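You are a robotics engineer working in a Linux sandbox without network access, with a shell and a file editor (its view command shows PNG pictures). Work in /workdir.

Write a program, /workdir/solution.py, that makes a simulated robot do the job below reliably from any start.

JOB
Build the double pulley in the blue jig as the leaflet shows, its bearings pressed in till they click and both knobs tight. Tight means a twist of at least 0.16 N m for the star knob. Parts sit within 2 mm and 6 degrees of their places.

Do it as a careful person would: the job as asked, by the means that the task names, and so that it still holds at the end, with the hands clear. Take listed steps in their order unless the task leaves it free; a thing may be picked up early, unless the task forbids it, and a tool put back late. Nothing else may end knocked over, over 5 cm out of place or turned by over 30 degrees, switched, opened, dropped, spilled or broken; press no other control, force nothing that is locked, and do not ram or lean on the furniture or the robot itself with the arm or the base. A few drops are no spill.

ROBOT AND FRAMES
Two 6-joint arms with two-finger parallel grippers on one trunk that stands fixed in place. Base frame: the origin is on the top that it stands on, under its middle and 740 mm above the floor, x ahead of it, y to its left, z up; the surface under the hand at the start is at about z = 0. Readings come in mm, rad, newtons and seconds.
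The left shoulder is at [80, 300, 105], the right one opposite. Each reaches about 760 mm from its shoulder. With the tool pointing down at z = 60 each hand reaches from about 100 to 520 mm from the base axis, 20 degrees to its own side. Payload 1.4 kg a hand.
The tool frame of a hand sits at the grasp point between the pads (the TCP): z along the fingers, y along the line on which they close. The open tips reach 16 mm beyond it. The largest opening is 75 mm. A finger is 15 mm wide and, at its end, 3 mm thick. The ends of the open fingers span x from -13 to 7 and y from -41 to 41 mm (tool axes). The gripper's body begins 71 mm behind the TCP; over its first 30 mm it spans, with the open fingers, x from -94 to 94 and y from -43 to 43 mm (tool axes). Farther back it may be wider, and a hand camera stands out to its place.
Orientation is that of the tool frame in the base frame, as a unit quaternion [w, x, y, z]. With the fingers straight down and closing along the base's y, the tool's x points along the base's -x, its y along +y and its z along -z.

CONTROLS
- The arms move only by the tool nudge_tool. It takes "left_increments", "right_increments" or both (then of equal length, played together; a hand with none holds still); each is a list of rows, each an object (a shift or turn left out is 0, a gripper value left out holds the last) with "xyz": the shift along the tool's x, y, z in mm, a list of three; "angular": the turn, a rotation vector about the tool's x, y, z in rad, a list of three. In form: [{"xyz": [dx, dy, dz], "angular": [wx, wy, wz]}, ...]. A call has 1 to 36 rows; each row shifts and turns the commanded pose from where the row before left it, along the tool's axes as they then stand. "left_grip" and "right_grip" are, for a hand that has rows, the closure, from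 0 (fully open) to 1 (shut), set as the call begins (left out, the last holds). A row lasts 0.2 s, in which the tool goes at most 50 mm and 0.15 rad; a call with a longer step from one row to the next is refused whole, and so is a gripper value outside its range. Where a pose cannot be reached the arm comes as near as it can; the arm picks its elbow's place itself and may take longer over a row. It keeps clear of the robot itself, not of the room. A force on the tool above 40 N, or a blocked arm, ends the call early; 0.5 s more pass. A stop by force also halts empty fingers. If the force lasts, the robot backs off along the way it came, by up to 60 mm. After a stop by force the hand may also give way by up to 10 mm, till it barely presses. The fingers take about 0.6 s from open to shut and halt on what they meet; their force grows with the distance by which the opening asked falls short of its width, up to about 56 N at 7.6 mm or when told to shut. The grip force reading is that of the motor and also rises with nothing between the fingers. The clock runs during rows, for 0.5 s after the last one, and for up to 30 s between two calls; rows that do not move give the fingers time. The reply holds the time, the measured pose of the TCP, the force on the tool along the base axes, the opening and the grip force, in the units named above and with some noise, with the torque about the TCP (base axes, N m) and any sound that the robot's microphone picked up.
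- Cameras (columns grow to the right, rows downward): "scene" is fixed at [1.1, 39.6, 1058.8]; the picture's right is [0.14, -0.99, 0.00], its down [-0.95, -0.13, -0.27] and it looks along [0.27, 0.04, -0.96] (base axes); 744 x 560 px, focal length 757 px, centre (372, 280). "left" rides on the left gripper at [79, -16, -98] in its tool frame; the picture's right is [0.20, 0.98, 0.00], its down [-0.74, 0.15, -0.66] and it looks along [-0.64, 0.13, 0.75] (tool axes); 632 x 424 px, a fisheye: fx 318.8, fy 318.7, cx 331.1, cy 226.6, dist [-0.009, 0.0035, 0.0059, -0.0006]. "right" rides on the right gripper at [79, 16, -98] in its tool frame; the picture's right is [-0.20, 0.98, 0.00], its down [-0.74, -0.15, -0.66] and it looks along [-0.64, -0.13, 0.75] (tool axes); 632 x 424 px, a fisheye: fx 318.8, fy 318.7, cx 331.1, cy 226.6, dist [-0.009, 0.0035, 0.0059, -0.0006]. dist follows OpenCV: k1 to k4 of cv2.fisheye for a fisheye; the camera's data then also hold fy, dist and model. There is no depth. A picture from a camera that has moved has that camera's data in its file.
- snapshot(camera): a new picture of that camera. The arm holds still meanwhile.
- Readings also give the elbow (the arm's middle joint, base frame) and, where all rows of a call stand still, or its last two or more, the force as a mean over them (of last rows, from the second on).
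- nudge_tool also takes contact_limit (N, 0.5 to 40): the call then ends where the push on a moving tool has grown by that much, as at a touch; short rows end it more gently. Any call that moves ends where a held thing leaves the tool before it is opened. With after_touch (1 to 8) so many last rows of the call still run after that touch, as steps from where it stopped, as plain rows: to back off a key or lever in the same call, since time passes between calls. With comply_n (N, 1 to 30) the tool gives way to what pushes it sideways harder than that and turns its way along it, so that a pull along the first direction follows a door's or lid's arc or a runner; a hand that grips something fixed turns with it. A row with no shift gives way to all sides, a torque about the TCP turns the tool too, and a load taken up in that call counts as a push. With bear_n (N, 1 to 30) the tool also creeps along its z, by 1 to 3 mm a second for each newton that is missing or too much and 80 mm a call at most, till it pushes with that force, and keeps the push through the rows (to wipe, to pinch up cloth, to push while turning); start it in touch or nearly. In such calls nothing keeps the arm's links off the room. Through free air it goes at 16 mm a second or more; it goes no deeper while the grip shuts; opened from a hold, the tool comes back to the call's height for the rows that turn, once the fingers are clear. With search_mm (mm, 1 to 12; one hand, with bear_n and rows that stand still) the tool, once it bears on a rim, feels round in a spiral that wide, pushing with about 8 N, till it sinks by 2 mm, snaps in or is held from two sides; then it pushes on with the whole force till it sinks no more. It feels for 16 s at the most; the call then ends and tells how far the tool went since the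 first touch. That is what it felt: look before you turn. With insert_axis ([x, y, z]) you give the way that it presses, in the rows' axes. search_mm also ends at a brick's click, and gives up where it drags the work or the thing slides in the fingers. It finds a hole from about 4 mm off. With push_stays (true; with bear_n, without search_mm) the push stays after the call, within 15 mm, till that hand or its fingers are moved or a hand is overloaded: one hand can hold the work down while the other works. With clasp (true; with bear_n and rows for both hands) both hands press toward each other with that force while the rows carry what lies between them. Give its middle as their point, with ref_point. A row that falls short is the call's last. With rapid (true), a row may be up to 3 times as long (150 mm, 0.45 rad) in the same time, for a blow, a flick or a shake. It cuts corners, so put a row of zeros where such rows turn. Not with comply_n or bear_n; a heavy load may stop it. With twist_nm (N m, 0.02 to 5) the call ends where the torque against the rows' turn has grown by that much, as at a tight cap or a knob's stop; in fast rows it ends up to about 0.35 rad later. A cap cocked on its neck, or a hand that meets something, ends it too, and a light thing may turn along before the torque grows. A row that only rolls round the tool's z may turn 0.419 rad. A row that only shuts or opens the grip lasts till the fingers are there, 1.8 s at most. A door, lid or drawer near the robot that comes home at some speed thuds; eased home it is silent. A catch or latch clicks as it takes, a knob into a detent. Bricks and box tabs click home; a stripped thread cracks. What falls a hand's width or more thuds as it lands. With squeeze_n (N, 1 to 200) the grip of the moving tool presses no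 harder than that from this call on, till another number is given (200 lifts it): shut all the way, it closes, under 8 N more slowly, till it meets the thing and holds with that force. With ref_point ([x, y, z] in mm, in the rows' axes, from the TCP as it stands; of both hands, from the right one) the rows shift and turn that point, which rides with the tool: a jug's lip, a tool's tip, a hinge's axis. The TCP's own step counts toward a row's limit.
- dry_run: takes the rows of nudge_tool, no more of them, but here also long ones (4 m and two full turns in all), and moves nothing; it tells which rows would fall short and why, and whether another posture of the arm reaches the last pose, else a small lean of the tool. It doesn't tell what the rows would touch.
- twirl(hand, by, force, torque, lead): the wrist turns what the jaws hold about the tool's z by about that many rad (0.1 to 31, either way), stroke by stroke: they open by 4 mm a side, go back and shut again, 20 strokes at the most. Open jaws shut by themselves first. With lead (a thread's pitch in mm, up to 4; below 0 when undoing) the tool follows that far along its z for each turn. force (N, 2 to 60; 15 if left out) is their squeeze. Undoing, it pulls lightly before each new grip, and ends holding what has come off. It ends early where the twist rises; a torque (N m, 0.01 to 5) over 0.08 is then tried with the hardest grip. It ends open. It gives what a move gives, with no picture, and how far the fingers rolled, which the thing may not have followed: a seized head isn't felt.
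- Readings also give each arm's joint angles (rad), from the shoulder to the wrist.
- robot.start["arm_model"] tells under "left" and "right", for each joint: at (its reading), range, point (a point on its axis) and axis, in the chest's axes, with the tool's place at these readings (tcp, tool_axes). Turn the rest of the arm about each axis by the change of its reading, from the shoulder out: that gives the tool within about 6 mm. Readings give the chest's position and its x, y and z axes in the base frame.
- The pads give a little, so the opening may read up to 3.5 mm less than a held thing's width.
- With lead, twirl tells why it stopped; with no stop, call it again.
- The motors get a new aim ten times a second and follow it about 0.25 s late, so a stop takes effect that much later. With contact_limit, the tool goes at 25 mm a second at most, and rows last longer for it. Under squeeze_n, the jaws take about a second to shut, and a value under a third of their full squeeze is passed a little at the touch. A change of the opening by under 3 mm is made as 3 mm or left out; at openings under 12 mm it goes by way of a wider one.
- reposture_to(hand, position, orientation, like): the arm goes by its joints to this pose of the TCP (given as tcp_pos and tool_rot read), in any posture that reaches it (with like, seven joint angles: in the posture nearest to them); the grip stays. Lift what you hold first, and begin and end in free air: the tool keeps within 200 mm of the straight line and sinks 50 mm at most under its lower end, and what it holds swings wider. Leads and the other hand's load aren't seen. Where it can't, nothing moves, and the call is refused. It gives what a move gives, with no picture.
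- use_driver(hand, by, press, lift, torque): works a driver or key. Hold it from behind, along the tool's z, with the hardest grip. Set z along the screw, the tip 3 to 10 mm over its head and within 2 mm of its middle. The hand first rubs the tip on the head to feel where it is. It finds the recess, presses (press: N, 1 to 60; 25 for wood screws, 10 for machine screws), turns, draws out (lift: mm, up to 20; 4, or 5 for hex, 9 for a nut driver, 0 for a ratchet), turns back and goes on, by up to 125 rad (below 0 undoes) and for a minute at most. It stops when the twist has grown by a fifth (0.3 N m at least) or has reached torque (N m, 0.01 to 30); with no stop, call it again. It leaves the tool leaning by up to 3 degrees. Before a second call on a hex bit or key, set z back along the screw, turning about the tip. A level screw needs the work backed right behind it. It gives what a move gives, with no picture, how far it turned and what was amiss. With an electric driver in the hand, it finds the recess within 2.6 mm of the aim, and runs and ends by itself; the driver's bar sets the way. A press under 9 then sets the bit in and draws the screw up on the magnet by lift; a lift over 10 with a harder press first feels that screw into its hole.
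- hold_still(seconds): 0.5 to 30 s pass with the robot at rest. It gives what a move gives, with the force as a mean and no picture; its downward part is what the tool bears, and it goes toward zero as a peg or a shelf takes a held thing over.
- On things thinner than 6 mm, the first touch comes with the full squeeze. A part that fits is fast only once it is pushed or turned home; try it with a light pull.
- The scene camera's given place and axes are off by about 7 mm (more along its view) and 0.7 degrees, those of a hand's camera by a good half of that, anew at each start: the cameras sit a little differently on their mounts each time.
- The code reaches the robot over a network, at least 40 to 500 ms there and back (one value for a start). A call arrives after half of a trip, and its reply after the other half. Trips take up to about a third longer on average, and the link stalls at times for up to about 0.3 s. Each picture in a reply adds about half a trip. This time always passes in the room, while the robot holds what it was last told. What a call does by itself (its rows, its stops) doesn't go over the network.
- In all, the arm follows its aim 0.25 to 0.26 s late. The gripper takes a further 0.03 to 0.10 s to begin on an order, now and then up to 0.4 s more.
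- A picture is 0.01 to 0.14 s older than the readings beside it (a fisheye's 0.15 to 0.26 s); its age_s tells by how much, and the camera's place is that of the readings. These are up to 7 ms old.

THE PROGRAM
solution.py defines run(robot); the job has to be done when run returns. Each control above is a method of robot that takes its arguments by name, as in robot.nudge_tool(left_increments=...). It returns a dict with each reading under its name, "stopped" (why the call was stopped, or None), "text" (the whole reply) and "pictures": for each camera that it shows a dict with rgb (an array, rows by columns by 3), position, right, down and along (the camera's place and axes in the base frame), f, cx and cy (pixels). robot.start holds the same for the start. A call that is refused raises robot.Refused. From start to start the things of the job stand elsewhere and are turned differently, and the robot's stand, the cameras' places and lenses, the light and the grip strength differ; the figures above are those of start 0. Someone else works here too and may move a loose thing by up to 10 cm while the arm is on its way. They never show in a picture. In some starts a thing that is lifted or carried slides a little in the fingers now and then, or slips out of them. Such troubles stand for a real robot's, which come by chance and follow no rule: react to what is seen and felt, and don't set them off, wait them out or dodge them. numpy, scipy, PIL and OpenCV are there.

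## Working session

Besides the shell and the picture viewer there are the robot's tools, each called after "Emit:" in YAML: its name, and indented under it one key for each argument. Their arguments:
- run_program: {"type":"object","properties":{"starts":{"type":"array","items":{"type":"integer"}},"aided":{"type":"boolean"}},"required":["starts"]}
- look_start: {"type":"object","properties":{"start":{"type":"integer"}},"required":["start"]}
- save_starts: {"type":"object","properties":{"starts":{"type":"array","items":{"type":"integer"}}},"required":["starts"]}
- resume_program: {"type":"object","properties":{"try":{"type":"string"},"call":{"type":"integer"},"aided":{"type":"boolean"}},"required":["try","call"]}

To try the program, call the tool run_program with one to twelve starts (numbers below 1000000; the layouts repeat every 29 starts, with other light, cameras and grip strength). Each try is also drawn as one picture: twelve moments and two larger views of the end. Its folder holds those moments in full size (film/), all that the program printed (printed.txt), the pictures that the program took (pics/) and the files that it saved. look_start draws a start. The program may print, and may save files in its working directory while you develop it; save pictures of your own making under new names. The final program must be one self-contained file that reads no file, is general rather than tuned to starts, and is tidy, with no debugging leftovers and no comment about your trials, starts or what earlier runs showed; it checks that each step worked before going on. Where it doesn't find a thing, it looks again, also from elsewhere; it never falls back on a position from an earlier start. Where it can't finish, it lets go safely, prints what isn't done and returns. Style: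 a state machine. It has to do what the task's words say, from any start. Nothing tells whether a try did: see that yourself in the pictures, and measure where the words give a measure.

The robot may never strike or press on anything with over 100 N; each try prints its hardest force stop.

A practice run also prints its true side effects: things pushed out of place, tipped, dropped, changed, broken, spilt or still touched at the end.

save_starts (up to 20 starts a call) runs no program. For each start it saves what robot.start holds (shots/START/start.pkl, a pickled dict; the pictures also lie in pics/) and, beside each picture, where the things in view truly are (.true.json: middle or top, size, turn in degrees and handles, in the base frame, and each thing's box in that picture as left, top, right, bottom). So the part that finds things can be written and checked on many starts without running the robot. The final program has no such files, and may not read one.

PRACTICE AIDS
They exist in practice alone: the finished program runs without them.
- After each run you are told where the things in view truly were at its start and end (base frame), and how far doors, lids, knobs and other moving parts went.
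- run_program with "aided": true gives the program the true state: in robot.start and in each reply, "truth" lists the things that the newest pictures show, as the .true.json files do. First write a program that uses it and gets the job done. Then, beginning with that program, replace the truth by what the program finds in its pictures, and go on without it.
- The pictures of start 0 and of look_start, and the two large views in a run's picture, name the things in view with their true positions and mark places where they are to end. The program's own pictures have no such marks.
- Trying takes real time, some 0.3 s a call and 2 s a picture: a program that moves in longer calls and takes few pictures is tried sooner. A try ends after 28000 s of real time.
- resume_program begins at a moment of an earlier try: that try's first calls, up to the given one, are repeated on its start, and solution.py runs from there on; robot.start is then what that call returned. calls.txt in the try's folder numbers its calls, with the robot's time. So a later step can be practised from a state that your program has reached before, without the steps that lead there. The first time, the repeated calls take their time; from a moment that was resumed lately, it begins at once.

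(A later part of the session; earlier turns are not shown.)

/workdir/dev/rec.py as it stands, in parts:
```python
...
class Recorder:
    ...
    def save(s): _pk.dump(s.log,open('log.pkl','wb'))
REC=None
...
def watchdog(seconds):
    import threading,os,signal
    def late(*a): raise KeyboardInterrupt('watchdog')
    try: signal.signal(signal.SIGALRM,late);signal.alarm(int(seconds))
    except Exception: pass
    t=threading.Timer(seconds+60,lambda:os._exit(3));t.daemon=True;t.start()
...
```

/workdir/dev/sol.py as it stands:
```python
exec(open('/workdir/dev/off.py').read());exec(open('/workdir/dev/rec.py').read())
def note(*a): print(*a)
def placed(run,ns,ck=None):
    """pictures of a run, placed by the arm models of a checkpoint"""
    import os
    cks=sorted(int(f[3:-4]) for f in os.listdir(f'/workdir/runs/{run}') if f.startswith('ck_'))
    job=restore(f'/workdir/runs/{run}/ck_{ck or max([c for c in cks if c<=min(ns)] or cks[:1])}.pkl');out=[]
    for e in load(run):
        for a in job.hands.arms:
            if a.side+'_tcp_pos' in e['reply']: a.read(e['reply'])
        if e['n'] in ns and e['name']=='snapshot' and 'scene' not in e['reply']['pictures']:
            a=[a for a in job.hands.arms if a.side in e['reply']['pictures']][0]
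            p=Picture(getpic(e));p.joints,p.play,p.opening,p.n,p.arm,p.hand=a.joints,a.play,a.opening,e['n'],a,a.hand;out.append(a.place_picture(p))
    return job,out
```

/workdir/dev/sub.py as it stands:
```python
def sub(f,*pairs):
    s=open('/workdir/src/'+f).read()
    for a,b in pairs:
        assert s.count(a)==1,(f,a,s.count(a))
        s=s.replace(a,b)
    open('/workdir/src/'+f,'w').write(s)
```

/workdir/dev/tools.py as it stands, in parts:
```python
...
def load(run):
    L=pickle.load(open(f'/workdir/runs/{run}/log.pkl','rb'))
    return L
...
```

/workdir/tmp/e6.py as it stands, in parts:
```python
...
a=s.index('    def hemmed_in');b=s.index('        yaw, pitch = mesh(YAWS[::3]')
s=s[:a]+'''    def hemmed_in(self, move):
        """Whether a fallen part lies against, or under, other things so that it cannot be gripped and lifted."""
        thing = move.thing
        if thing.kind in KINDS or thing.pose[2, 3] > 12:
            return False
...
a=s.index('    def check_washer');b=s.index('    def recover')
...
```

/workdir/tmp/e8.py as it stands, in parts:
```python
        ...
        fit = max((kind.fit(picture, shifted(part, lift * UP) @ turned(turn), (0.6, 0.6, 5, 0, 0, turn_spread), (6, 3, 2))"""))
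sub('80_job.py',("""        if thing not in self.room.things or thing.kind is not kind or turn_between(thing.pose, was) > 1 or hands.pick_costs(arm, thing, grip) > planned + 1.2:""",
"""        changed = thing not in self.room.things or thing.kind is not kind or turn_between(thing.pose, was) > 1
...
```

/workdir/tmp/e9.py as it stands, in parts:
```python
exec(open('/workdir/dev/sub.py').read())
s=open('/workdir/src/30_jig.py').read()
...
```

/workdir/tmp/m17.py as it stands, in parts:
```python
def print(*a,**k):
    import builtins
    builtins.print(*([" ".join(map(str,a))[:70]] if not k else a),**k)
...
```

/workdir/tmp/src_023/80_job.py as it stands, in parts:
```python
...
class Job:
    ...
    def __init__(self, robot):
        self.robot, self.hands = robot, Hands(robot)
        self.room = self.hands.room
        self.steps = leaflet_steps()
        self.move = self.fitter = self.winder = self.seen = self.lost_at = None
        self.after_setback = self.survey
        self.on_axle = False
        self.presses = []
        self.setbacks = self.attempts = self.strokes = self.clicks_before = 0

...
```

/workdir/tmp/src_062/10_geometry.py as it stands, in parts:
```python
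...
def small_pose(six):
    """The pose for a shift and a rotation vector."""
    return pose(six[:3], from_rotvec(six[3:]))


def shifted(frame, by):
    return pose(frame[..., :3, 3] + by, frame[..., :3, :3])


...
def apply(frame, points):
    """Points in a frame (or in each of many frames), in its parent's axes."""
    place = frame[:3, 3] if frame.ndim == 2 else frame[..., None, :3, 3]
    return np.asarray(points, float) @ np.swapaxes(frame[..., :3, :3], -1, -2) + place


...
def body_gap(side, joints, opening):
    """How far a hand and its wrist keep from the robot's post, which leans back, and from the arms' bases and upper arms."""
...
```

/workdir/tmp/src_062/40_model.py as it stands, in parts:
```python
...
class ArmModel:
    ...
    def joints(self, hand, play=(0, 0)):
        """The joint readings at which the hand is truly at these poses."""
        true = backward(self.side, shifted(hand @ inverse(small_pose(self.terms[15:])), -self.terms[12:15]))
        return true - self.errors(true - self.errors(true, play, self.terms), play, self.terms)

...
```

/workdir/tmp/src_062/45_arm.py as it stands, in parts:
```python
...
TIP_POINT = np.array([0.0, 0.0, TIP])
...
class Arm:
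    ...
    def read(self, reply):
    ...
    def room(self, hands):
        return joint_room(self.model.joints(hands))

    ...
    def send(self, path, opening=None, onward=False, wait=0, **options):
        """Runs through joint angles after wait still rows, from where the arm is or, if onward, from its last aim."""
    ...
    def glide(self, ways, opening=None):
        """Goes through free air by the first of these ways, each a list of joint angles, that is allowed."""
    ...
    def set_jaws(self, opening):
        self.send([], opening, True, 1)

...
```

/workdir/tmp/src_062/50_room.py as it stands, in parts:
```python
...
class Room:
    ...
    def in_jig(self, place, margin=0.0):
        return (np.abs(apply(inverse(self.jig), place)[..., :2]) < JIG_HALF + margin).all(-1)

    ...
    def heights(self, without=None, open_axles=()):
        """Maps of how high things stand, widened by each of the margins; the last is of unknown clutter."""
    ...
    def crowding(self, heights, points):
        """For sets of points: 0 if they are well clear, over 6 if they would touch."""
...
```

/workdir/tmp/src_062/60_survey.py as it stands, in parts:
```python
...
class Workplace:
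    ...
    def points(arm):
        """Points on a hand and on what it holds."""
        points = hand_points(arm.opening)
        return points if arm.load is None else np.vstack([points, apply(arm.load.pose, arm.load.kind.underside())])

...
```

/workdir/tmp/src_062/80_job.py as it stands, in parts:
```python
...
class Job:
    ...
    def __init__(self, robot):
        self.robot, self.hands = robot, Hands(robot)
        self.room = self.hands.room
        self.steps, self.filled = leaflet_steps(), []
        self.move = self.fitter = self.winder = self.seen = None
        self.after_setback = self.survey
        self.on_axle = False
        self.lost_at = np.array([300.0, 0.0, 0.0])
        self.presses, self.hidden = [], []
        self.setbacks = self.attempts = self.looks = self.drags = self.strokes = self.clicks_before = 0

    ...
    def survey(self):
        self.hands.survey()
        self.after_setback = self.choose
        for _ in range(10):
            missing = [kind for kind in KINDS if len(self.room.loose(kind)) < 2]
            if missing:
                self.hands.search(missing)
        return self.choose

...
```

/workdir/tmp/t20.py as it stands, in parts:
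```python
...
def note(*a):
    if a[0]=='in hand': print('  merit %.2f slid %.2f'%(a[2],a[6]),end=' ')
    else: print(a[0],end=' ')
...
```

```bash
cd /workdir; ls runs/062_start364 runs/062_start364/film; grep -v -E "^ *[0-9]+ [0-9.]+ s (nudge_tool|snapshot|dry_run)$" runs/062_start364/calls.txt | cut -c1-200 | head -20; for s in $(seq 361 372); do echo -n "$s: $(grep -v -E '^ *[0-9]+ [0-9.]+ s (nudge_tool|snapshot|dry_run)$' runs/062_start$s/calls.txt | wc -l) "; done; cat src/77_knob.py
```

```text
runs/062_start364:
calls.txt
film
film.png
pics
printed.txt
solution.py

runs/062_start364/film:
00_0s.png
01_43s.png
02_97s.png
03_125s.png
04_199s.png
05_280s.png
06_433s.png
07_596s.png
08_737s.png
09_855s.png
10_1055s.png
11_1208s.png
361: 0 362: 0 363: 0 364: 0 365: 0 366: 0 367: 0 368: 0 369: 0 370: 0 371: 0 372: 0 # ----------------------------------------------------------------------------
# Screwing a knob on.
# ----------------------------------------------------------------------------

class Winder:
    """A hand that turns a knob on its bolt. Turns count clockwise from where the wrist's roll ends."""

    THREAD_PITCH = 1.5
    TIGHT_TWIST = 0.4
    REGRIP_OPENING = 52.0

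    def __init__(self, hands, arm, seat):
        """Brings the held knob over its bolt."""
        self.hands, self.arm, self.seat = hands, arm, seat
        joints = arm.model.joints(hands.room.jig @ seat.pose(BOLT_TOP) @ turned(YAWS) @ inverse(arm.load.pose))
        self.first = YAWS[np.where(joint_room(joints) > 0.06, joints[:, 5], -np.inf).argmax()]
        self.axle = hands.bring_over(arm, seat, self.first) @ seat.pose(0) @ turned(self.first)
        self.grip = inverse(arm.load.pose)
        turns = np.arange(0, STROKE + 0.01, YAWS[1])
        able = np.cumprod(arm.room(self.hand_at(BOLT_TOP + 0 * turns, turns)) > 0.03).sum()
        self.stroke = np.floor((able - 0.5) * YAWS[1] / KNOB.period) * KNOB.period
        if self.stroke <= 0:
            raise Setback('the wrist cannot turn the ' + seat.name)
        self.level, self.turn, self.drag = BOLT_TOP, 0.0, []
        self.to_go = self.last_seen = BOLT_TOP - seat.level

    def hand_at(self, level, turn):
        return self.axle @ pose(np.asarray(level)[..., None] * UP, spin(2, -turn)) @ self.grip

    def swing(self, end, step, opening=None, **options):
        """Turns the hand about the axle; forward, it follows the thread."""
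        arm, start = self.arm, self.turn
        turns = np.linspace(start, end, max(int(np.ceil(abs(end - start) / step)), 1) + 1)[1:]
        lead = self.THREAD_PITCH / (2 * np.pi) * (end > start)
        path = arm.model.joints(self.hand_at(self.level - lead * (turns - start), turns), (0, np.sign(start - end)))
        arm.send(path, opening, True, 0 if opening is None else 3, rapid=step > 0.12, **options)
        if arm.stopped:
            end = wrap(-yaw_of(inverse(self.axle) @ arm.hand @ inverse(self.grip)) - self.stroke / 2) + self.stroke / 2
        self.turn, self.level, self.to_go = end, self.level - lead * (end - start), self.to_go - lead * (end - start)

    def set_on(self):
        """Sets the knob on the bolt's end."""
        arm = self.arm
        arm.move(self.hand_at(BOLT_TOP + 3.5, 0), 0.7, 1.5, tries=6)
        align_note(arm, self.seat, self.axle @ inverse(self.seat.pose(0)), BOLT_TOP + 3.5, arm.miss(self.hand_at(BOLT_TOP + 3.5, 0)))
        arm.sink(self.hand_at(BOLT_TOP - 9, 0))
        note('knob down', arm.miss(self.hand_at(BOLT_TOP, 0)), arm.force, arm.lag())
        self.level = BOLT_TOP + arm.miss(self.hand_at(BOLT_TOP, 0))[2]

    def catch_thread(self):
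        """Turns the knob by a stroke under a light push."""
        arm = self.arm
        self.level -= 4
        self.swing(self.stroke, 0.16, twist_nm=0.3)
        self.level += arm.lag()
        arm.push(self.hand_at(self.level, self.turn))
        arm.load = None
        note('knob started', np.degrees([self.stroke, self.turn]), self.level, arm.force, truths(KNOB.name, near=apply(arm.hand, TIP_POINT)))

    def take_hold(self, seen):
        """Comes back to the knob, which has been seen at this pose from its seat, and grips it."""
        arm, hands = self.arm, self.hands
        self.to_go = self.last_seen = np.clip(seen[2, 3], 0, BOLT_TOP - self.seat.level)
        self.level, self.turn = self.seat.level + self.to_go, (self.first - yaw_of(seen)) % KNOB.period
        hands.go_over(arm, hands.above(arm, self.hand_at(self.level + 20, self.turn), 10), self.REGRIP_OPENING)
        hands.come_down(arm, self.hand_at(self.level + 20, self.turn))
        self.axle = hands.see_jig(arm.look()) @ self.seat.pose(0) @ turned(self.first)
        arm.move(self.hand_at(self.level, self.turn), 1.0, 1.5)
        arm.set_jaws(0)

    def go_back(self):
        """Lets the knob go and turns back by whole lobes."""
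        self.swing(self.turn - np.floor(self.turn / KNOB.period + 0.03) * KNOB.period, 0.38, self.REGRIP_OPENING)

    def check_progress(self):
        """Now and then, looks whether the knob has gone down by as much as it has been turned."""
        if self.to_go < -3:
            raise Setback('the %s does not get tight' % self.seat.name)
        if self.last_seen - self.to_go > 4:
            seen, self.last_seen = self.hands.see_on_axle(self.arm, self.seat), self.to_go
            if seen is not None and seen[2, 3] > self.to_go + 3:
                raise Setback('the %s does not go down its thread' % self.seat.name)

    def wind(self):
        """Turns the knob by a stroke, slowly when near its seat; True if the twist rose."""
        arm, near = self.arm, self.to_go < 2.2
        self.swing(self.stroke, 0.11 if near else 0.24, 0.0, twist_nm=0.15 if near else 0.25)
        note('stroke', np.degrees(self.turn), self.to_go, arm.miss(self.hand_at(self.level, self.turn)), arm.torque, arm.force, arm.opening, bool(arm.stopped))
        if abs(arm.opening - KNOB.width) > 4:
            raise Setback('the %s is not between the fingers' % self.seat.name)
        if not arm.stopped and not near:
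            self.drag.append(arm.torque[2])
        return bool(arm.stopped) or self.twist() > 0.15

    def twist(self):
        """The twist on the knob, beyond the drag of the joints."""
        return self.arm.torque[2] - np.median(self.drag or [0.1])

    def tighten(self):
        """Turns on in small steps; True once the knob is tight."""
        if self.turn > self.stroke - 0.4:
            self.arm.push(self.arm.hand)
            self.swing(self.turn - KNOB.period, 0.38, self.REGRIP_OPENING)
            self.arm.set_jaws(0)
        for step in range(16):
            self.swing(self.turn + 0.045, 0.11)
            note('  more', np.degrees(self.turn), self.arm.torque, self.twist())
            if self.twist() > self.TIGHT_TWIST:
                self.arm.push(self.arm.hand)
                return True
            if self.turn > self.stroke or (step >= 4 and self.twist() < 0.1):
                break
        return False
```

View /workdir/runs/062_start364/film.png

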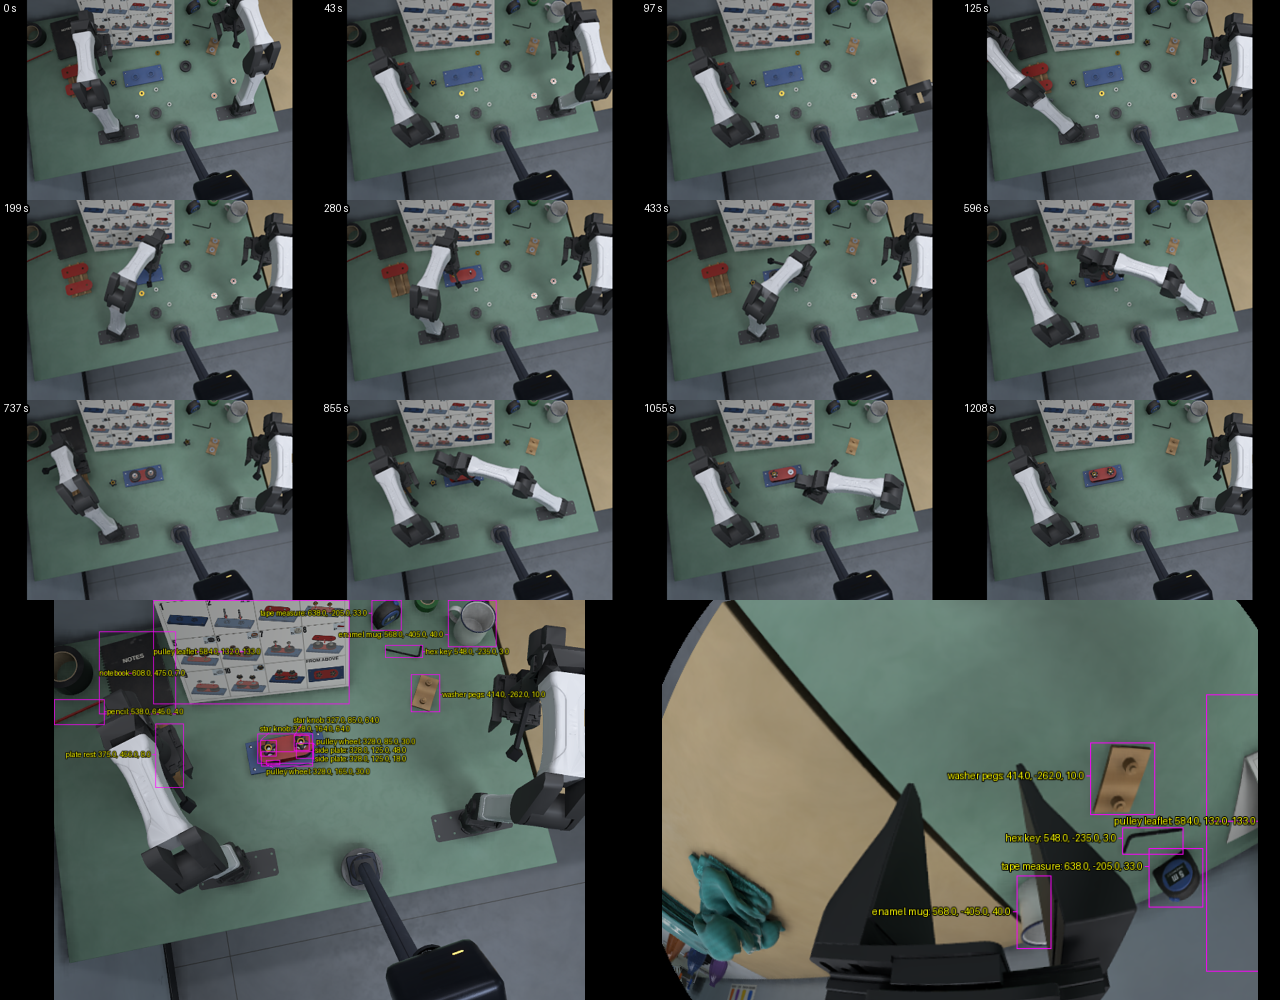

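```bash
cd /workdir && cat tmp/t21.py | head -20; python3 - <<'E'
import json,glob
for f in sorted(glob.glob('runs/062_start361/pics/*.json'))[20:44]:
    j=json.load(open(f));print(f[-14:],[round(x) for x in j['position']],[round(x,2) for x in j['along']])
E
sed -n 40,90p runs/062_start361/calls.txt | awk '{printf "%s:%s:%s ",$1,$2,substr($4,1,1)}'
```

```text
exec(open('/workdir/dev/sol.py').read())
import json,glob
np.set_printoptions(precision=2,suppress=True,linewidth=200)
def filepic(f):
    d=json.load(open(f[:-4]+'.json'));d['rgb']=cv2.imread(f)[...,::-1];return Picture(d)
st=pickle.load(open('/workdir/shots/0/start.pkl','rb'));M={s:inverse(readpose(st,s))@Picture(st['pictures'][s]).pose for s in SIDES}
if __name__=='__main__':
  ims=[]
  for n in (29,32,34,39,42,44,72,75,77):
    p=filepic(f'/workdir/runs/040_start323/pics/{n:03d}_right.png');hide_fingers(p,M['right'],75)
    plan = Plan(p, (60, -400), (620, 400), 5.0);yaws = np.radians(np.arange(-90, 90, 7.5))
    scores = plan.slabs('jig', JIG_TOP, JIG_HALF, 20, yaws) * ramp(plan.ring('table', 0, 60, 125, 0.6), 0.1, 0.6)
    for sc, place, index in plan.peaks(scores.max(0), 0.2, 100, 1):
        jig = flat_pose(*place, yaws[scores[(slice(None), *index)].argmax()])
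        fit = fit_jig(p, jig, 12, 0.06, (20, 12, 7, 4));print(n,round(sc,2),place,fit.sides,fit.pose[2,2].round(3),fit.pose[:3,3]);ims.append(cv2.resize(drawfit(p,fit),None,fx=.6,fy=.6))
  tile(ims,3)
047_right.json [185, 107, 185] [0.87, -0.3, -0.39]
049_right.json [48, 52, 157] [0.86, -0.32, -0.39]
/053_left.json [83, -125, 208] [0.51, 0.38, -0.77]
/056_left.json [95, -140, 152] [0.42, 0.49, -0.76]
/062_left.json [231, -79, 199] [-0.67, -0.02, -0.74]
/064_left.json [230, -76, 198] [-0.67, -0.03, -0.74]
/066_left.json [229, -75, 151] [-0.67, -0.04, -0.74]
/073_left.json [229, -76, 127] [-0.67, -0.04, -0.74]
/078_left.json [393, 121, 150] [-0.53, -0.42, -0.74]
/090_left.json [395, 119, 192] [-0.53, -0.42, -0.74]
094_right.json [326, -24, 192] [0.79, 0.08, -0.61]
096_right.json [324, -20, 138] [0.79, 0.04, -0.62]
106_right.json [366, -93, 191] [0.47, 0.63, -0.62]
108_right.json [353, -85, 137] [0.56, 0.56, -0.61]
117_right.json [363, -89, 117] [0.5, 0.61, -0.62]
121_right.json [250, -78, 142] [0.63, 0.46, -0.62]
136_right.json [254, -80, 185] [0.61, 0.47, -0.64]
/140_left.json [262, 475, 190] [0.29, -0.67, -0.68]
/143_left.json [263, 475, 138] [0.3, -0.67, -0.67]
/149_left.json [266, 474, 116] [0.29, -0.68, -0.68]
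/154_left.json [318, 121, 172] [0.1, -0.72, -0.68]
/173_left.json [319, 118, 186] [0.1, -0.72, -0.68]
/176_left.json [251, 204, 207] [0.62, 0.12, -0.78]
/178_left.json [252, 203, 142] [0.62, 0.13, -0.77]
40:65.5:s 41:81.4:n 42:85.6:n 43:85.6:s 44:87.7:n 45:87.8:s 46:88.6:n 47:89.6:n 48:91.0:n 49:100.3:n 50:100.4:s 51:103.7:n 52:103.8:s 53:105.6:n 54:105.7:s 55:106.5:n 56:107.5:n 57:108.5:n 58:109.5:n 59:110.5:n 60:110.5:s 61:112.3:n 62:114.9:n 63:116.3:n 64:116.3:s 65:117.4:n 66:118.4:n 67:119.4:n 68:120.3:n 69:121.3:n 70:122.1:n 71:122.9:n 72:123.9:n 73:125.3:n 74:125.3:s 75:132.7:n 76:136.2:n 77:136.3:s 78:138.3:n 79:138.3:s 80:139.2:n 81:140.2:n 82:141.2:n 83:141.9:n 84:142.9:n 85:144.6:n 86:148.1:n 87:148.2:s 88:150.2:n 89:150.2:s 90:151.1:n 
```

```bash
cd /workdir && python3 - <<'E'
import cv2,numpy as np,glob
ims=[cv2.imread(f'runs/062_start361/pics/{n}_right.png') for n in ('094','096','106','108')]
cv2.imwrite('tmp/a.png',np.vstack([np.hstack(ims[:2]),np.hstack(ims[2:])]))
E
sed -n 88,112p runs/062_start361/calls.txt | awk '{printf "%s:%s:%s ",$1,$2,substr($4,1,1)}'; ls runs/062_start361/film
```

```text
88:150.2:n 89:150.2:s 90:151.1:n 91:151.9:n 92:152.8:n 93:153.8:n 94:154.8:n 95:155.6:n 96:156.6:n 97:156.7:s 98:158.6:n 99:160.6:n 100:161.9:n 101:162.0:s 102:163.1:n 103:163.8:n 104:164.6:n 105:165.4:n 106:166.2:n 107:167.2:n 108:168.2:n 109:169.1:n 110:170.1:n 111:170.9:n 112:171.7:n 00_0s.png
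01_42s.png
02_81s.png
03_125s.png
04_174s.png
05_219s.png
06_301s.png
07_376s.png
08_518s.png
09_712s.png
10_791s.png
11_911s.png
```

View /workdir/tmp/a.png

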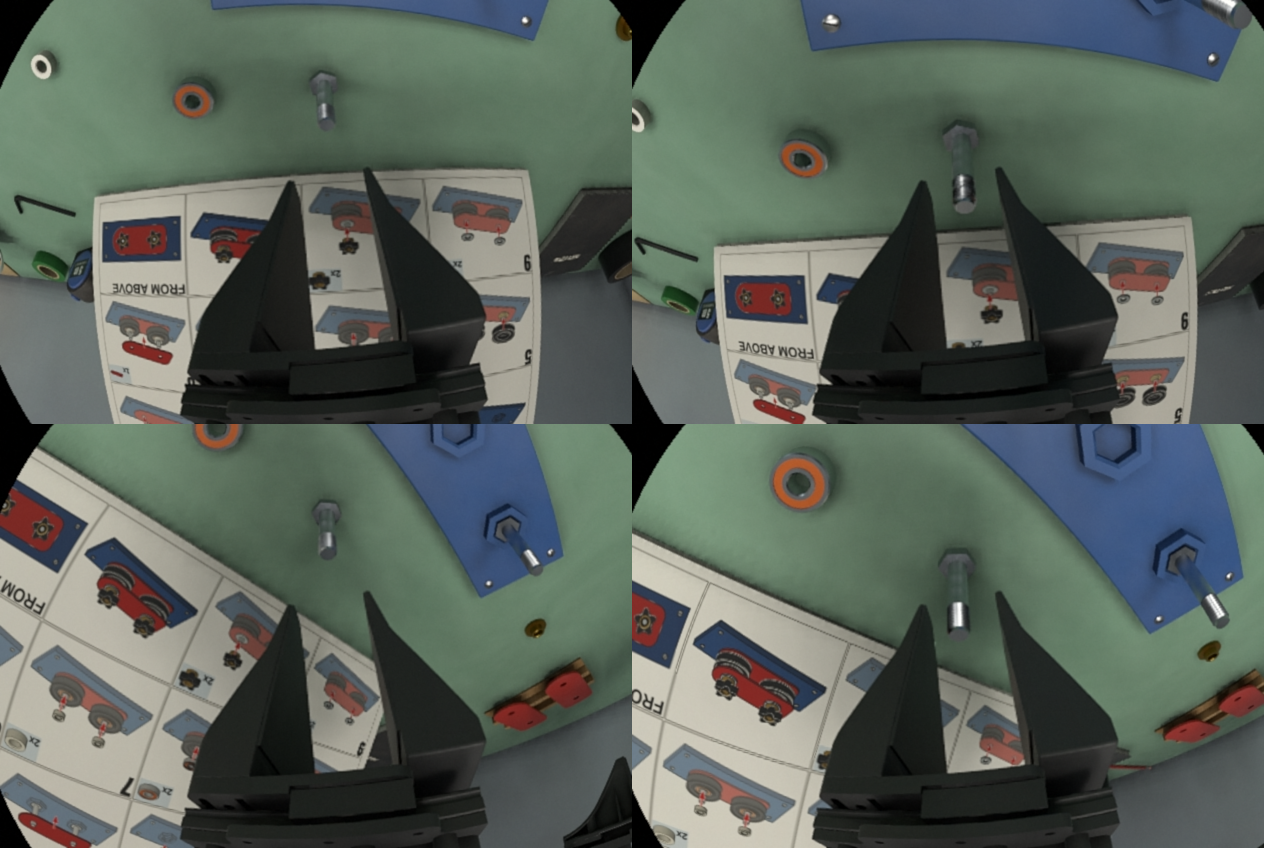

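```bash
cd /workdir && sed -n 1,205p solution.py; grep -n "^class \|^# [A-Z]" solution.py | tr '\n' ';' | cut -c1-2500
```

```text
"""Builds the double pulley in the blue jig.

The hands' cameras find the jig, the parts and each arm's own errors. A state machine (Job) then follows the leaflet:
bolts, plate, bushes, wheels, bearings, spacers, plate, washers, knobs. Each part is looked at before the grip, in the
hand and in its seat; the bearings are pressed till they click, and the knobs turned till the twist rises. A part that
has been moved or dropped is looked for again, and tipped upright if it has fallen over.
"""

from operator import itemgetter
from types import SimpleNamespace

import numpy as np
import cv2
from scipy.spatial import ConvexHull
from scipy.spatial.transform import Rotation

# ----------------------------------------------------------------------------
# Poses and kinematics. Lengths are in mm, angles in rad, poses are 4 x 4.
# ----------------------------------------------------------------------------

SIDES = {'left': 1.0, 'right': -1.0}
DOWN = np.diag([-1.0, 1.0, -1.0])
UP = np.array([0.0, 0.0, 1.0])
JOINT_LOW = np.array([-2.5, -1.536, -1.536, -3.1, -1.536, -2.059])
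JOINT_HIGH = np.array([2.5, 2.059, 1.483, -0.035, 1.536, 2.059])
LINKS = np.array([[20, 0, 0], [0, 0, 264], [245, 0, 60], [0, 0, -74], [0, 0, 0], [-44, 0, -166.3]])
AXES = (2, 1, 1, 1, 0, 2)


def spin(axis, angle):
    """Rotation matrices about a coordinate axis, for one angle or many."""
    c, s = np.cos(angle), np.sin(angle)
    i, j = (axis + 1) % 3, (axis + 2) % 3
    rot = np.zeros(np.shape(angle) + (3, 3))
    rot[..., axis, axis] = 1.0
    rot[..., i, i] = rot[..., j, j] = c
    rot[..., j, i], rot[..., i, j] = s, -s
    return rot


def from_rotvec(vec):
    return Rotation.from_rotvec(vec).as_matrix()


def to_rotvec(rot):
    return Rotation.from_matrix(rot).as_rotvec()


def pose(place=(0.0, 0.0, 0.0), rot=np.eye(3)):
    place, rot = np.asarray(place, float), np.asarray(rot, float)
    out = np.zeros(np.broadcast_shapes(place.shape[:-1], rot.shape[:-2]) + (4, 4))
    out[..., :3, :3], out[..., :3, 3], out[..., 3, 3] = rot, place, 1.0
    return out


def flat_pose(x, y, yaw=0.0, z=0.0):
    return pose((x, y, z), spin(2, yaw))


def small_pose(six):
    """The pose for a shift and a rotation vector."""
    return pose(six[:3], from_rotvec(six[3:]))


def shifted(frame, by):
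    return pose(frame[..., :3, 3] + by, frame[..., :3, :3])


def inverse(frame):
    return np.linalg.inv(frame)


def apply(frame, points):
    """Points in a frame (or in each of many frames), in its parent's axes."""
    place = frame[:3, 3] if frame.ndim == 2 else frame[..., None, :3, 3]
    return np.asarray(points, float) @ np.swapaxes(frame[..., :3, :3], -1, -2) + place


def yaw_of(frame):
    return np.arctan2(frame[1, 0], frame[0, 0])


def tool_rot(yaw, pitch=0.0):
    """Fingers down, closing level; pitch leans them away from the camera."""
    return spin(2, yaw) @ spin(1, -np.asarray(pitch)) @ DOWN


def wrap(angle, period=2 * np.pi):
    return (angle + period / 2) % period - period / 2


def norm(vec):
    return np.linalg.norm(vec, axis=-1)


def mesh(*ranges):
    return [grid.ravel() for grid in np.meshgrid(*ranges, indexing='ij')]


def ramp(x, low, high):
    return np.clip((x - low) / (high - low), 0.0, 1.0)


def shoulder(side):
    return np.array([60.0, 300.0 * SIDES[side], 105.0])


def chain(side, joints):
    """The joints' places and axes, and the tool's pose, by the arm's drawing."""
    joints = np.asarray(joints, float)
    place, rot = shoulder(side) + 0 * joints[..., :3], np.eye(3)
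    places, axes = [], []
    for k, axis in enumerate(AXES):
        rot = rot @ spin(axis, joints[..., k])
        places.append(place)
        axes.append(rot[..., axis])
        place = place + rot @ LINKS[k]
    return np.stack(places, -2), np.stack(axes, -2), pose(place, rot @ DOWN)


def forward(side, joints):
    return chain(side, joints)[2]


def backward(side, tool):
    """The joint angles for tool poses; NaN where the arm is too short."""
    rot = tool[..., :3, :3] @ DOWN
    wrist = tool[..., :3, 3] - rot @ LINKS[5] - shoulder(side)
    swing = np.arctan2(wrist[..., 1], wrist[..., 0])
    rest = spin(2, -swing) @ rot
    lean = np.arcsin(np.clip(-rest[..., 1, 2], -1, 1))
    slope = np.arctan2(rest[..., 0, 2], rest[..., 2, 2])
    roll = np.arctan2(rest[..., 1, 0], rest[..., 1, 1])
    out = np.hypot(wrist[..., 0], wrist[..., 1]) - 20 + 74 * np.sin(slope)
    high = wrist[..., 2] + 74 * np.cos(slope)
    upper, lower, span = 264.0, np.hypot(245, 60), np.hypot(out, high)
    cosine = (upper ** 2 + span ** 2 - lower ** 2) / (2 * upper * span)
    lift = np.arctan2(out, high) - np.arccos(np.where(np.abs(cosine) < 1, cosine, np.nan))
    fore = np.arctan2(60, 245) - np.arctan2(high - upper * np.cos(lift), out - upper * np.sin(lift))
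    return np.stack([swing, lift, fore - lift, slope - fore, lean, roll], -1)


def joint_room(joints):
    """How far the joints are from their ends; below 0 out of reach."""
    room = np.minimum(joints - JOINT_LOW, JOINT_HIGH - joints)
    room[..., 2] = np.minimum(room[..., 2], joints[..., 2] + 1.1)
    return np.nan_to_num(room.min(-1), nan=-1.0)


def finger_points(opening):
    """Points on the fingers, in the tool's frame."""
    profile = ((16, -6.4, 2.8), (4, -16, 5), (-11, -29, 7.6), (-24, -41, 13), (-37, -52, 18), (-55, -52, 25))
    return np.array([(x, sign * (opening / 2 + y), z) for sign in (-1, 1) for z, far, thick in profile
                     for x in np.linspace(6.4, far, 3) for y in (0, thick)])


def body_gap(side, joints, opening):
    """How far a hand and its wrist keep from the robot's post, which leans back, and from the arms' bases and upper arms."""
    def beyond(*excess):
        excess = np.stack(excess, -1)
        return norm(np.maximum(excess, 0)) + np.minimum(excess.max(-1), 0)

    places, axes, tool = chain(side, joints)
    slides = [(x, sign * (opening / 2 + 13), -64, 17) for x in (-6, -79) for sign in (-1, 1)]
    balls = np.vstack([np.pad(finger_points(opening)[1::2], ((0, 0), (0, 1))), slides,
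                       (84, -18 * SIDES[side], -120, 15), (-53, 0, -86, 44), (-7, 0, -117, 25), (-44, 0, -166, 33)])
    centres = np.concatenate([apply(tool, balls[:, :3]), places[..., 3:4, :], places[..., 4:5, :] + 72 * axes[..., 4:5, :]], -2)
    x, y, z = centres[..., 0], np.abs(centres[..., 1]), centres[..., 2]
    upper = places[..., 2:3, :] - places[..., 1:2, :]
    share = np.clip(((centres - places[..., 1:2, :]) * upper).sum(-1) / norm(upper) ** 2, 0, 1)
    gaps = (np.hypot(x - 49 + 0.41 * np.maximum(z, 67), y) - 20, beyond(np.hypot(x, y) - 50, z - 58),
            beyond(np.abs(x - 62) - 36, np.abs(y - 300) - 108, z - 59),
            beyond(np.hypot(x - 58, y - 300) - 45, z - 130), norm(centres[..., :2] - shoulder(side)[:2] * [1, -1]) - 50,
            norm(centres - places[..., 1:2, :] - share[..., None] * upper) - 49)
    return np.nan_to_num((np.min(gaps, 0) - np.append(balls[:, 3], (35, 31))).min(-1))


def gravity_torques(side, joints):
    """Roughly what the arm's weight puts on each joint, in N m."""
    places, axes, tool = chain(side, joints)
    at = [places[..., k, :] for k in range(6)]
    masses = ((1.2, (at[1] + at[2]) / 2, 1), (1.0, (at[2] + at[3]) / 2, 2), (0.45, at[3], 2),
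              (0.4, at[4], 3), (0.8, at[5] + 60 * tool[..., :3, 2], 5))
    torques = np.zeros(np.shape(joints))
    for mass, centre, last in masses:
        torque = (np.cross(centre[..., None, :] - places, -9.81e-3 * mass * UP) * axes).sum(-1)
        torques[..., :last + 1] += torque[..., :last + 1]
    return torques


def least_squares(residuals, guess, rounds=6, robust=None):
    """Gauss-Newton; with robust, residuals far over that size count little."""
    x = np.array(guess, float)
    for _ in range(rounds):
        now = residuals(x)
        slopes = np.stack([(residuals(x + step) - now) / 1e-4 for step in 1e-4 * np.eye(len(x))], 1)
        weights = 1 / (1 + (now / robust) ** 2) if robust is not None else np.ones(len(now))
        weighted = slopes * weights[:, None]
        x = x - np.linalg.solve(weighted.T @ slopes + 1e-9 * np.eye(len(x)), weighted.T @ now)
    return x


# ----------------------------------------------------------------------------
# Pictures: lens, colours, and fitting outlines to edges.
# ----------------------------------------------------------------------------
18:# Poses and kinematics. Lengths are in mm, angles in rad, poses are 4 x 4.;204:# Pictures: lens, colours, and fitting outlines to edges.;207:class Colours:;262:class Picture:;341:class Outline:;449:class Fit:;477:# The fingers, as the hand's camera sees them. The hand's frame has the tool's;517:class Plan:;578:# The jig. Its frame lies on the table under its middle, x away from the robot.;643:# The parts. A part's frame lies in the middle of its underside, z up.;646:class Kind:;730:class Bolt(Kind):;753:class Plate(Kind):;789:class Bush(Kind):;817:class Wheel(Kind):;835:class Bearing(Kind):;856:class Spacer(Kind):;877:class Washer(Kind):;896:class Knob(Kind):;922:class Fallen(Kind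):;993:class FallenPlate(Fallen):;1000:class FallenBearing(Fallen):;1018:class LyingBolt(Fallen):;1092:# Where a hand truly is, learnt from pictures of the jig.;1095:class ArmModel:;1169:# An arm: moves to true poses, grips and looks.;1176:class Setback(Exception):;1184:class Arm:;1394:# The room: what lies where, and how near a hand would come to it.;1409:class Thing:;1427:class Room:;1651:# The workplace: both arms, their ways through the room, and looking round.;1657:class Workplace:;1915:# The leaflet's steps, and which hand takes what in which grip.;1929:class Seat:;1950:class Move:;1957:class Planner(Workplace):;2129:# Taking parts up, putting them on, and pressing.;2132:class Hands(Planner):;2295:class Fitter:;2345:# Screwing a knob on.;2348:class Winder:;2455:# The job, as a state machine: each state does its step and returns the next.;2458:class Job:;
```

```bash
cd /workdir && cat src/40_model.py src/25_fingers.py; sed -n 30,70p src/30_jig.py
```

```text
# ----------------------------------------------------------------------------
# Where a hand truly is, learnt from pictures of the jig.
# ----------------------------------------------------------------------------

class ArmModel:
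    """The hand's true pose for read joint angles: offsets, sag and play of the joints, and the arm's seat."""

    SPREAD = np.concatenate([np.radians([4, 3, 3, 3, 3, 3]), np.radians([0.05, 0.08, 0.5, 1.2]), np.radians([0.06, 0.08]),
                             [25, 25, 1.5], [1.0, 1.0, 1.0], np.radians([0.4, 0.4, 0.4])])
    USUAL = np.concatenate([np.zeros(6), np.radians([0, 0, 0.75, 2.2]), np.radians([0.1, 0.03]), np.zeros(9)])
    LINK_BALLS = ((1, 0.35, 42), (1, 0.68, 42), (1, 1.0, 48), (2, 0.33, 48), (2, 0.66, 40), (2, 1.0, 42), (3, 1.0, 42))
    HAND_BALLS = np.array([(0, 0, -130, 42), (-44, 0, -78, 55), (84, 0, -112, 34), (30, 0, -95, 36), (-10, 0, -20, 40)])
    RADII = np.array([ball[-1] for ball in (*LINK_BALLS, *HAND_BALLS)])

    def __init__(self, side, mount):
        self.side, self.mount = side, mount
        self.terms, self.base_yaw = self.USUAL.copy(), 0.0
        self.sights = []

    def errors(self, joints, play, terms):
        errors = terms[:6] + 0 * joints
        errors[..., 1:5] += terms[6:10] * gravity_torques(self.side, joints)[..., 1:5]
        errors[..., [0, 5]] -= terms[10:12] * np.asarray(play)
        return errors

    def hand(self, joints, play=(0, 0), terms=None):
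        terms = self.terms if terms is None else terms
        tool = forward(self.side, joints + self.errors(joints, play, terms))
        return shifted(tool, terms[12:15]) @ small_pose(terms[15:])

    def joints(self, hand, play=(0, 0)):
        """The joint readings at which the hand is truly at these poses."""
        true = backward(self.side, shifted(hand @ inverse(small_pose(self.terms[15:])), -self.terms[12:15]))
        return true - self.errors(true - self.errors(true, play, self.terms), play, self.terms)

    def balls(self, joints):
        """The middles of balls that cover the arm and its hand."""
        places, _, tool = chain(self.side, joints + self.errors(joints, (0, 0), self.terms))
        links = np.stack([(1 - share) * places[..., k, :] + share * places[..., k + 1, :] for k, share, _ in self.LINK_BALLS], -2)
        return np.concatenate([links, apply(tool, self.HAND_BALLS[:, :3])], -2) + self.terms[12:15]

    def gap(self, joints, opening):
        """How far the hand keeps from the robot's body, both as the robot reckons it and truly."""
        true = joints + self.errors(joints, (0, 0), self.terms) - self.base_yaw * np.eye(6)[0]
        return np.minimum(body_gap(self.side, joints, opening), body_gap(self.side, true, opening) + 4)

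    def nearness(self, joints, other):
        """For joint angles: 0 if the arm keeps well clear of the other arm's balls, over 6 if it would touch them."""
        gaps = norm(self.balls(joints)[..., None, :] - other) - self.RADII[:, None] - self.RADII
        gap = np.nan_to_num(gaps.min((-1, -2)))
        return 6 * ramp(-gap, -50, -15) + 1.5 * ramp(-gap, -85, -50)

    def fit(self, sights):
        """The terms that explain these sights best, after the misfit that they leave."""
        joints, play, corners, seen = (np.array(column) for column in zip(*sights))
        seen = seen / norm(seen)[..., None]

        def residuals(x):
            cameras = self.hand(joints, play, self.USUAL + x * self.SPREAD) @ self.mount
            local = apply(inverse(cameras), corners)
            return np.concatenate([(local / norm(local)[..., None] - seen).ravel() / 0.003, x])

        robust = np.concatenate([np.full(seen.size, 3.0), np.full(len(self.SPREAD), 30.0)])
        x = least_squares(residuals, (self.terms - self.USUAL) / self.SPREAD, 4, robust if len(seen) > 3 else None)
        return residuals(x).std(), self.USUAL + x * self.SPREAD

    def learn(self, picture, corners, seen):
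        """Adds a picture in which points with known places were seen at these places in the camera's frame.

        Where the sights disagree, the one that fits least is left out."""
        self.sights.append((picture.joints, picture.play, corners, seen))
        misfit, self.terms = self.fit(self.sights)
        if misfit > 0.8 and len(self.sights) > 6:
            fits = [self.fit(self.sights[:k] + self.sights[k + 1:]) for k in range(len(self.sights))]
            misfit, self.terms = min(fits, key=itemgetter(0))
        self.misfit = misfit  # dev


# ----------------------------------------------------------------------------
# The fingers, as the hand's camera sees them. The hand's frame has the tool's
# axes; the fingertips' ends lie TIP beyond its origin.
# ----------------------------------------------------------------------------

TIP = 16.0
PAD_HALF = 6.4
FINGER = {'tip': (6.4, -0.1, 16), 'tip back': (6.4, 2.8, 16), 'far tip': (-6.4, -0.1, 15.5), 'knee': (6.4, 7.6, -11),
          'back': (6.5, 24.9, -53), 'root back': (6.5, 26, -80), 'root': (6.4, 3.5, -80),
          'far root': (-52, 2, -80), 'far': (-52, 1.9, -37)}


def finger_corners(sign, opening):
    return {name: (np.array(corner) + [0, opening / 2, 0]) * [1, sign, 1] for name, corner in FINGER.items()}


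def fit_fingers(picture, mount, opening):
    """The open fingers in a picture; mount is the camera's rough pose in the hand's frame."""
    outline = Outline()
    for sign in (-1, 1):
        corners = finger_corners(sign, opening)
        for start, end, first, last, outward, count in (
                ('tip back', 'knee', 0.12, 0.88, (0, sign, 0), 10), ('knee', 'back', 0.1, 0.7, (0, sign, 0), 10),
                ('far tip', 'far', 0.06, 0.7, (0, -sign, 0), 12), ('tip', 'far tip', 0.3, 0.8, UP, 4)):
            span = corners[end] - corners[start]
            outline.line(corners[start] + first * span, corners[start] + last * span, outward, 'black', 'other', count)
    start = inverse(mount)
    return Fit(picture, outline, lambda x: start @ pose(x), [5.0] * 3, (30, 14, 6, 3), 2.5)


def hide_fingers(picture, mount, opening):
    picture.hidden[int(0.84 * len(picture.hidden)):] = 1
    for sign in (-1, 1):
        corners = finger_corners(sign, opening)
        for face in (('tip', 'tip back', 'knee', 'back', 'root back', 'root'), ('tip', 'far tip', 'far', 'far root', 'root')):
            rim = np.vstack([np.linspace(corners[a], corners[b], 6) for a, b in zip(face, face[1:] + face[:1])])
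            polygon = [np.round(picture.project(rim, mount)).astype(np.int32)]
            cv2.fillPoly(picture.hidden, polygon, 1)
            cv2.polylines(picture.hidden, polygon, True, 1, 4)


    for start, end, outward, count in facing:
        outline.line(start, end, outward, 'jig', 'darker', count)
    return outline


def fit_jig(picture, jig, shift, turn, reaches, collars=True, cover=None):
    """The jig in a picture, if it may be so far off its pose; cover is the outline of what lies on top."""
    start, cover = inverse(picture.pose) @ jig, cover or Outline()
    eye, spread = apply(inverse(jig), picture.pose[:3, 3]), [shift] * 3 + [turn] * 3
    outline = jig_outline(eye, False, False).include(cover, pose())
    fit = Fit(picture, outline, lambda x: start @ small_pose(x), spread, reaches, 2.5)
    outline = jig_outline(inverse(fit.local)[:3, 3], True, collars).include(cover, pose())
    fit = Fit(picture, outline, lambda x: start @ small_pose(x), spread, (2, 2), 1.5, fit.x)
    fit.sides = fit.good[:96].reshape(4, 24).sum(1)
    return fit


def guess_jig(picture):
    """Scores and poses of what looks like the jig in a picture from a roughly known place."""
    plan = Plan(picture, (60, -400), (620, 400), 5.0)
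    yaws = np.radians(np.arange(-90, 90, 7.5))
    scores = plan.slabs('jig', JIG_TOP, JIG_HALF, 20, yaws) * ramp(plan.ring('table', 0, 60, 125, 0.6), 0.1, 0.6)
    return [(score, flat_pose(*place, yaws[scores[(slice(None), *index)].argmax()]))
            for score, place, index in plan.peaks(scores.max(0), 0.35, 100, 2)]


def find_jig(picture):
    """The jig's fit in a picture that shows all its sides, or None."""
    for _, jig in guess_jig(picture):
        for scope in ((12, 0.06, (20, 12, 7, 4)), (25, 0.08, (40, 30, 20, 12, 7, 4))):
            fit = fit_jig(picture, jig, *scope)
            if fit.sides.min() >= 6 and fit.sides.sum() >= 50 and fit.pose[2, 2] > 0.98 and abs(fit.pose[2, 3]) < 50:
                return fit
    return None
```

```bash
cd /workdir && python3 - <<'E'
exec(open('dev/sub.py').read())
sub('80_job.py',
('''        self.move = self.fitter = self.winder = self.seen = None
''','''        self.move = self.fitter = self.winder = self.seen = self.lost_at = None
'''),
('''        self.lost_at = np.array([300.0, 0.0, 0.0])
''',''),
('''        self.after_setback = self.choose
        for _ in range(10):''','''        self.after_setback, self.lost_at = self.choose, self.room.jig[:3, 3]
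        for _ in range(10):'''))
E
cat > tmp/m18.py <<'E'
def print(*a,**k):
    import builtins
    if k or 'slipped' not in str(a): builtins.print(*([" ".join(map(str,a))[:70]] if not k else a),**k)
_fly=Workplace.fly
COUNT=[];JOB=[]
def fly(self,arm,target,opening=None):
    _fly(self,arm,target,opening)
    if arm.load is None: return
    n=len(self.room.built);seed=int(abs(self.room.jig[0,3])*10)
    want=np.array([0,3,5,7,9,12,14])+np.random.default_rng(seed).integers(0,2,7)
    if arm.load.kind in KINDS and n not in COUNT and n in want and self.room.in_jig(target[:3,3],20):
        kind=arm.load.kind;COUNT.append(n)
        rng=np.random.default_rng(seed+len(COUNT))
        for _ in range(30):
            G=shifted(arm.hand,np.r_[rng.normal(0,28,2),0])@small_pose(np.r_[0,0,0,rng.uniform(-1,1,3)*[.05,.1,.5]])
            if arm.room(G)>.05 and body_gap(arm.side,arm.model.joints(G),75)>20 and apply(G,self.points(arm))[:,2].min()>70 and self.crowding(arm,G,self.room.heights(),75)<.5: arm.glide([[arm.model.joints(G)]]);break
        note('INJECT',n,kind.name,apply(arm.hand,TIP_POINT))
        job=JOB[0];job.MOST_SETBACKS=job.setbacks+7
        arm.set_jaws(min(75,kind.width+25));arm.set_jaws(0);arm.send([],None,True,1)
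Workplace.fly=fly
def run(robot):
    global REC
    watchdog(1500);robot=REC=Recorder(robot,0)
    try:
        job=Job(robot)
        JOB.append(job)
        job.MOST_SETBACKS=7;job.MOST_ATTEMPTS=25
        job.run()
    except BaseException: print(_tb.format_exc()[-100:],flush=True)
    print('drops',COUNT)
    robot.save()
E
python3 build.py tmp/m18.py; df -h /workdir | tail -1
```

```text
/dev/vda        252G   14G   68G  17% /
```

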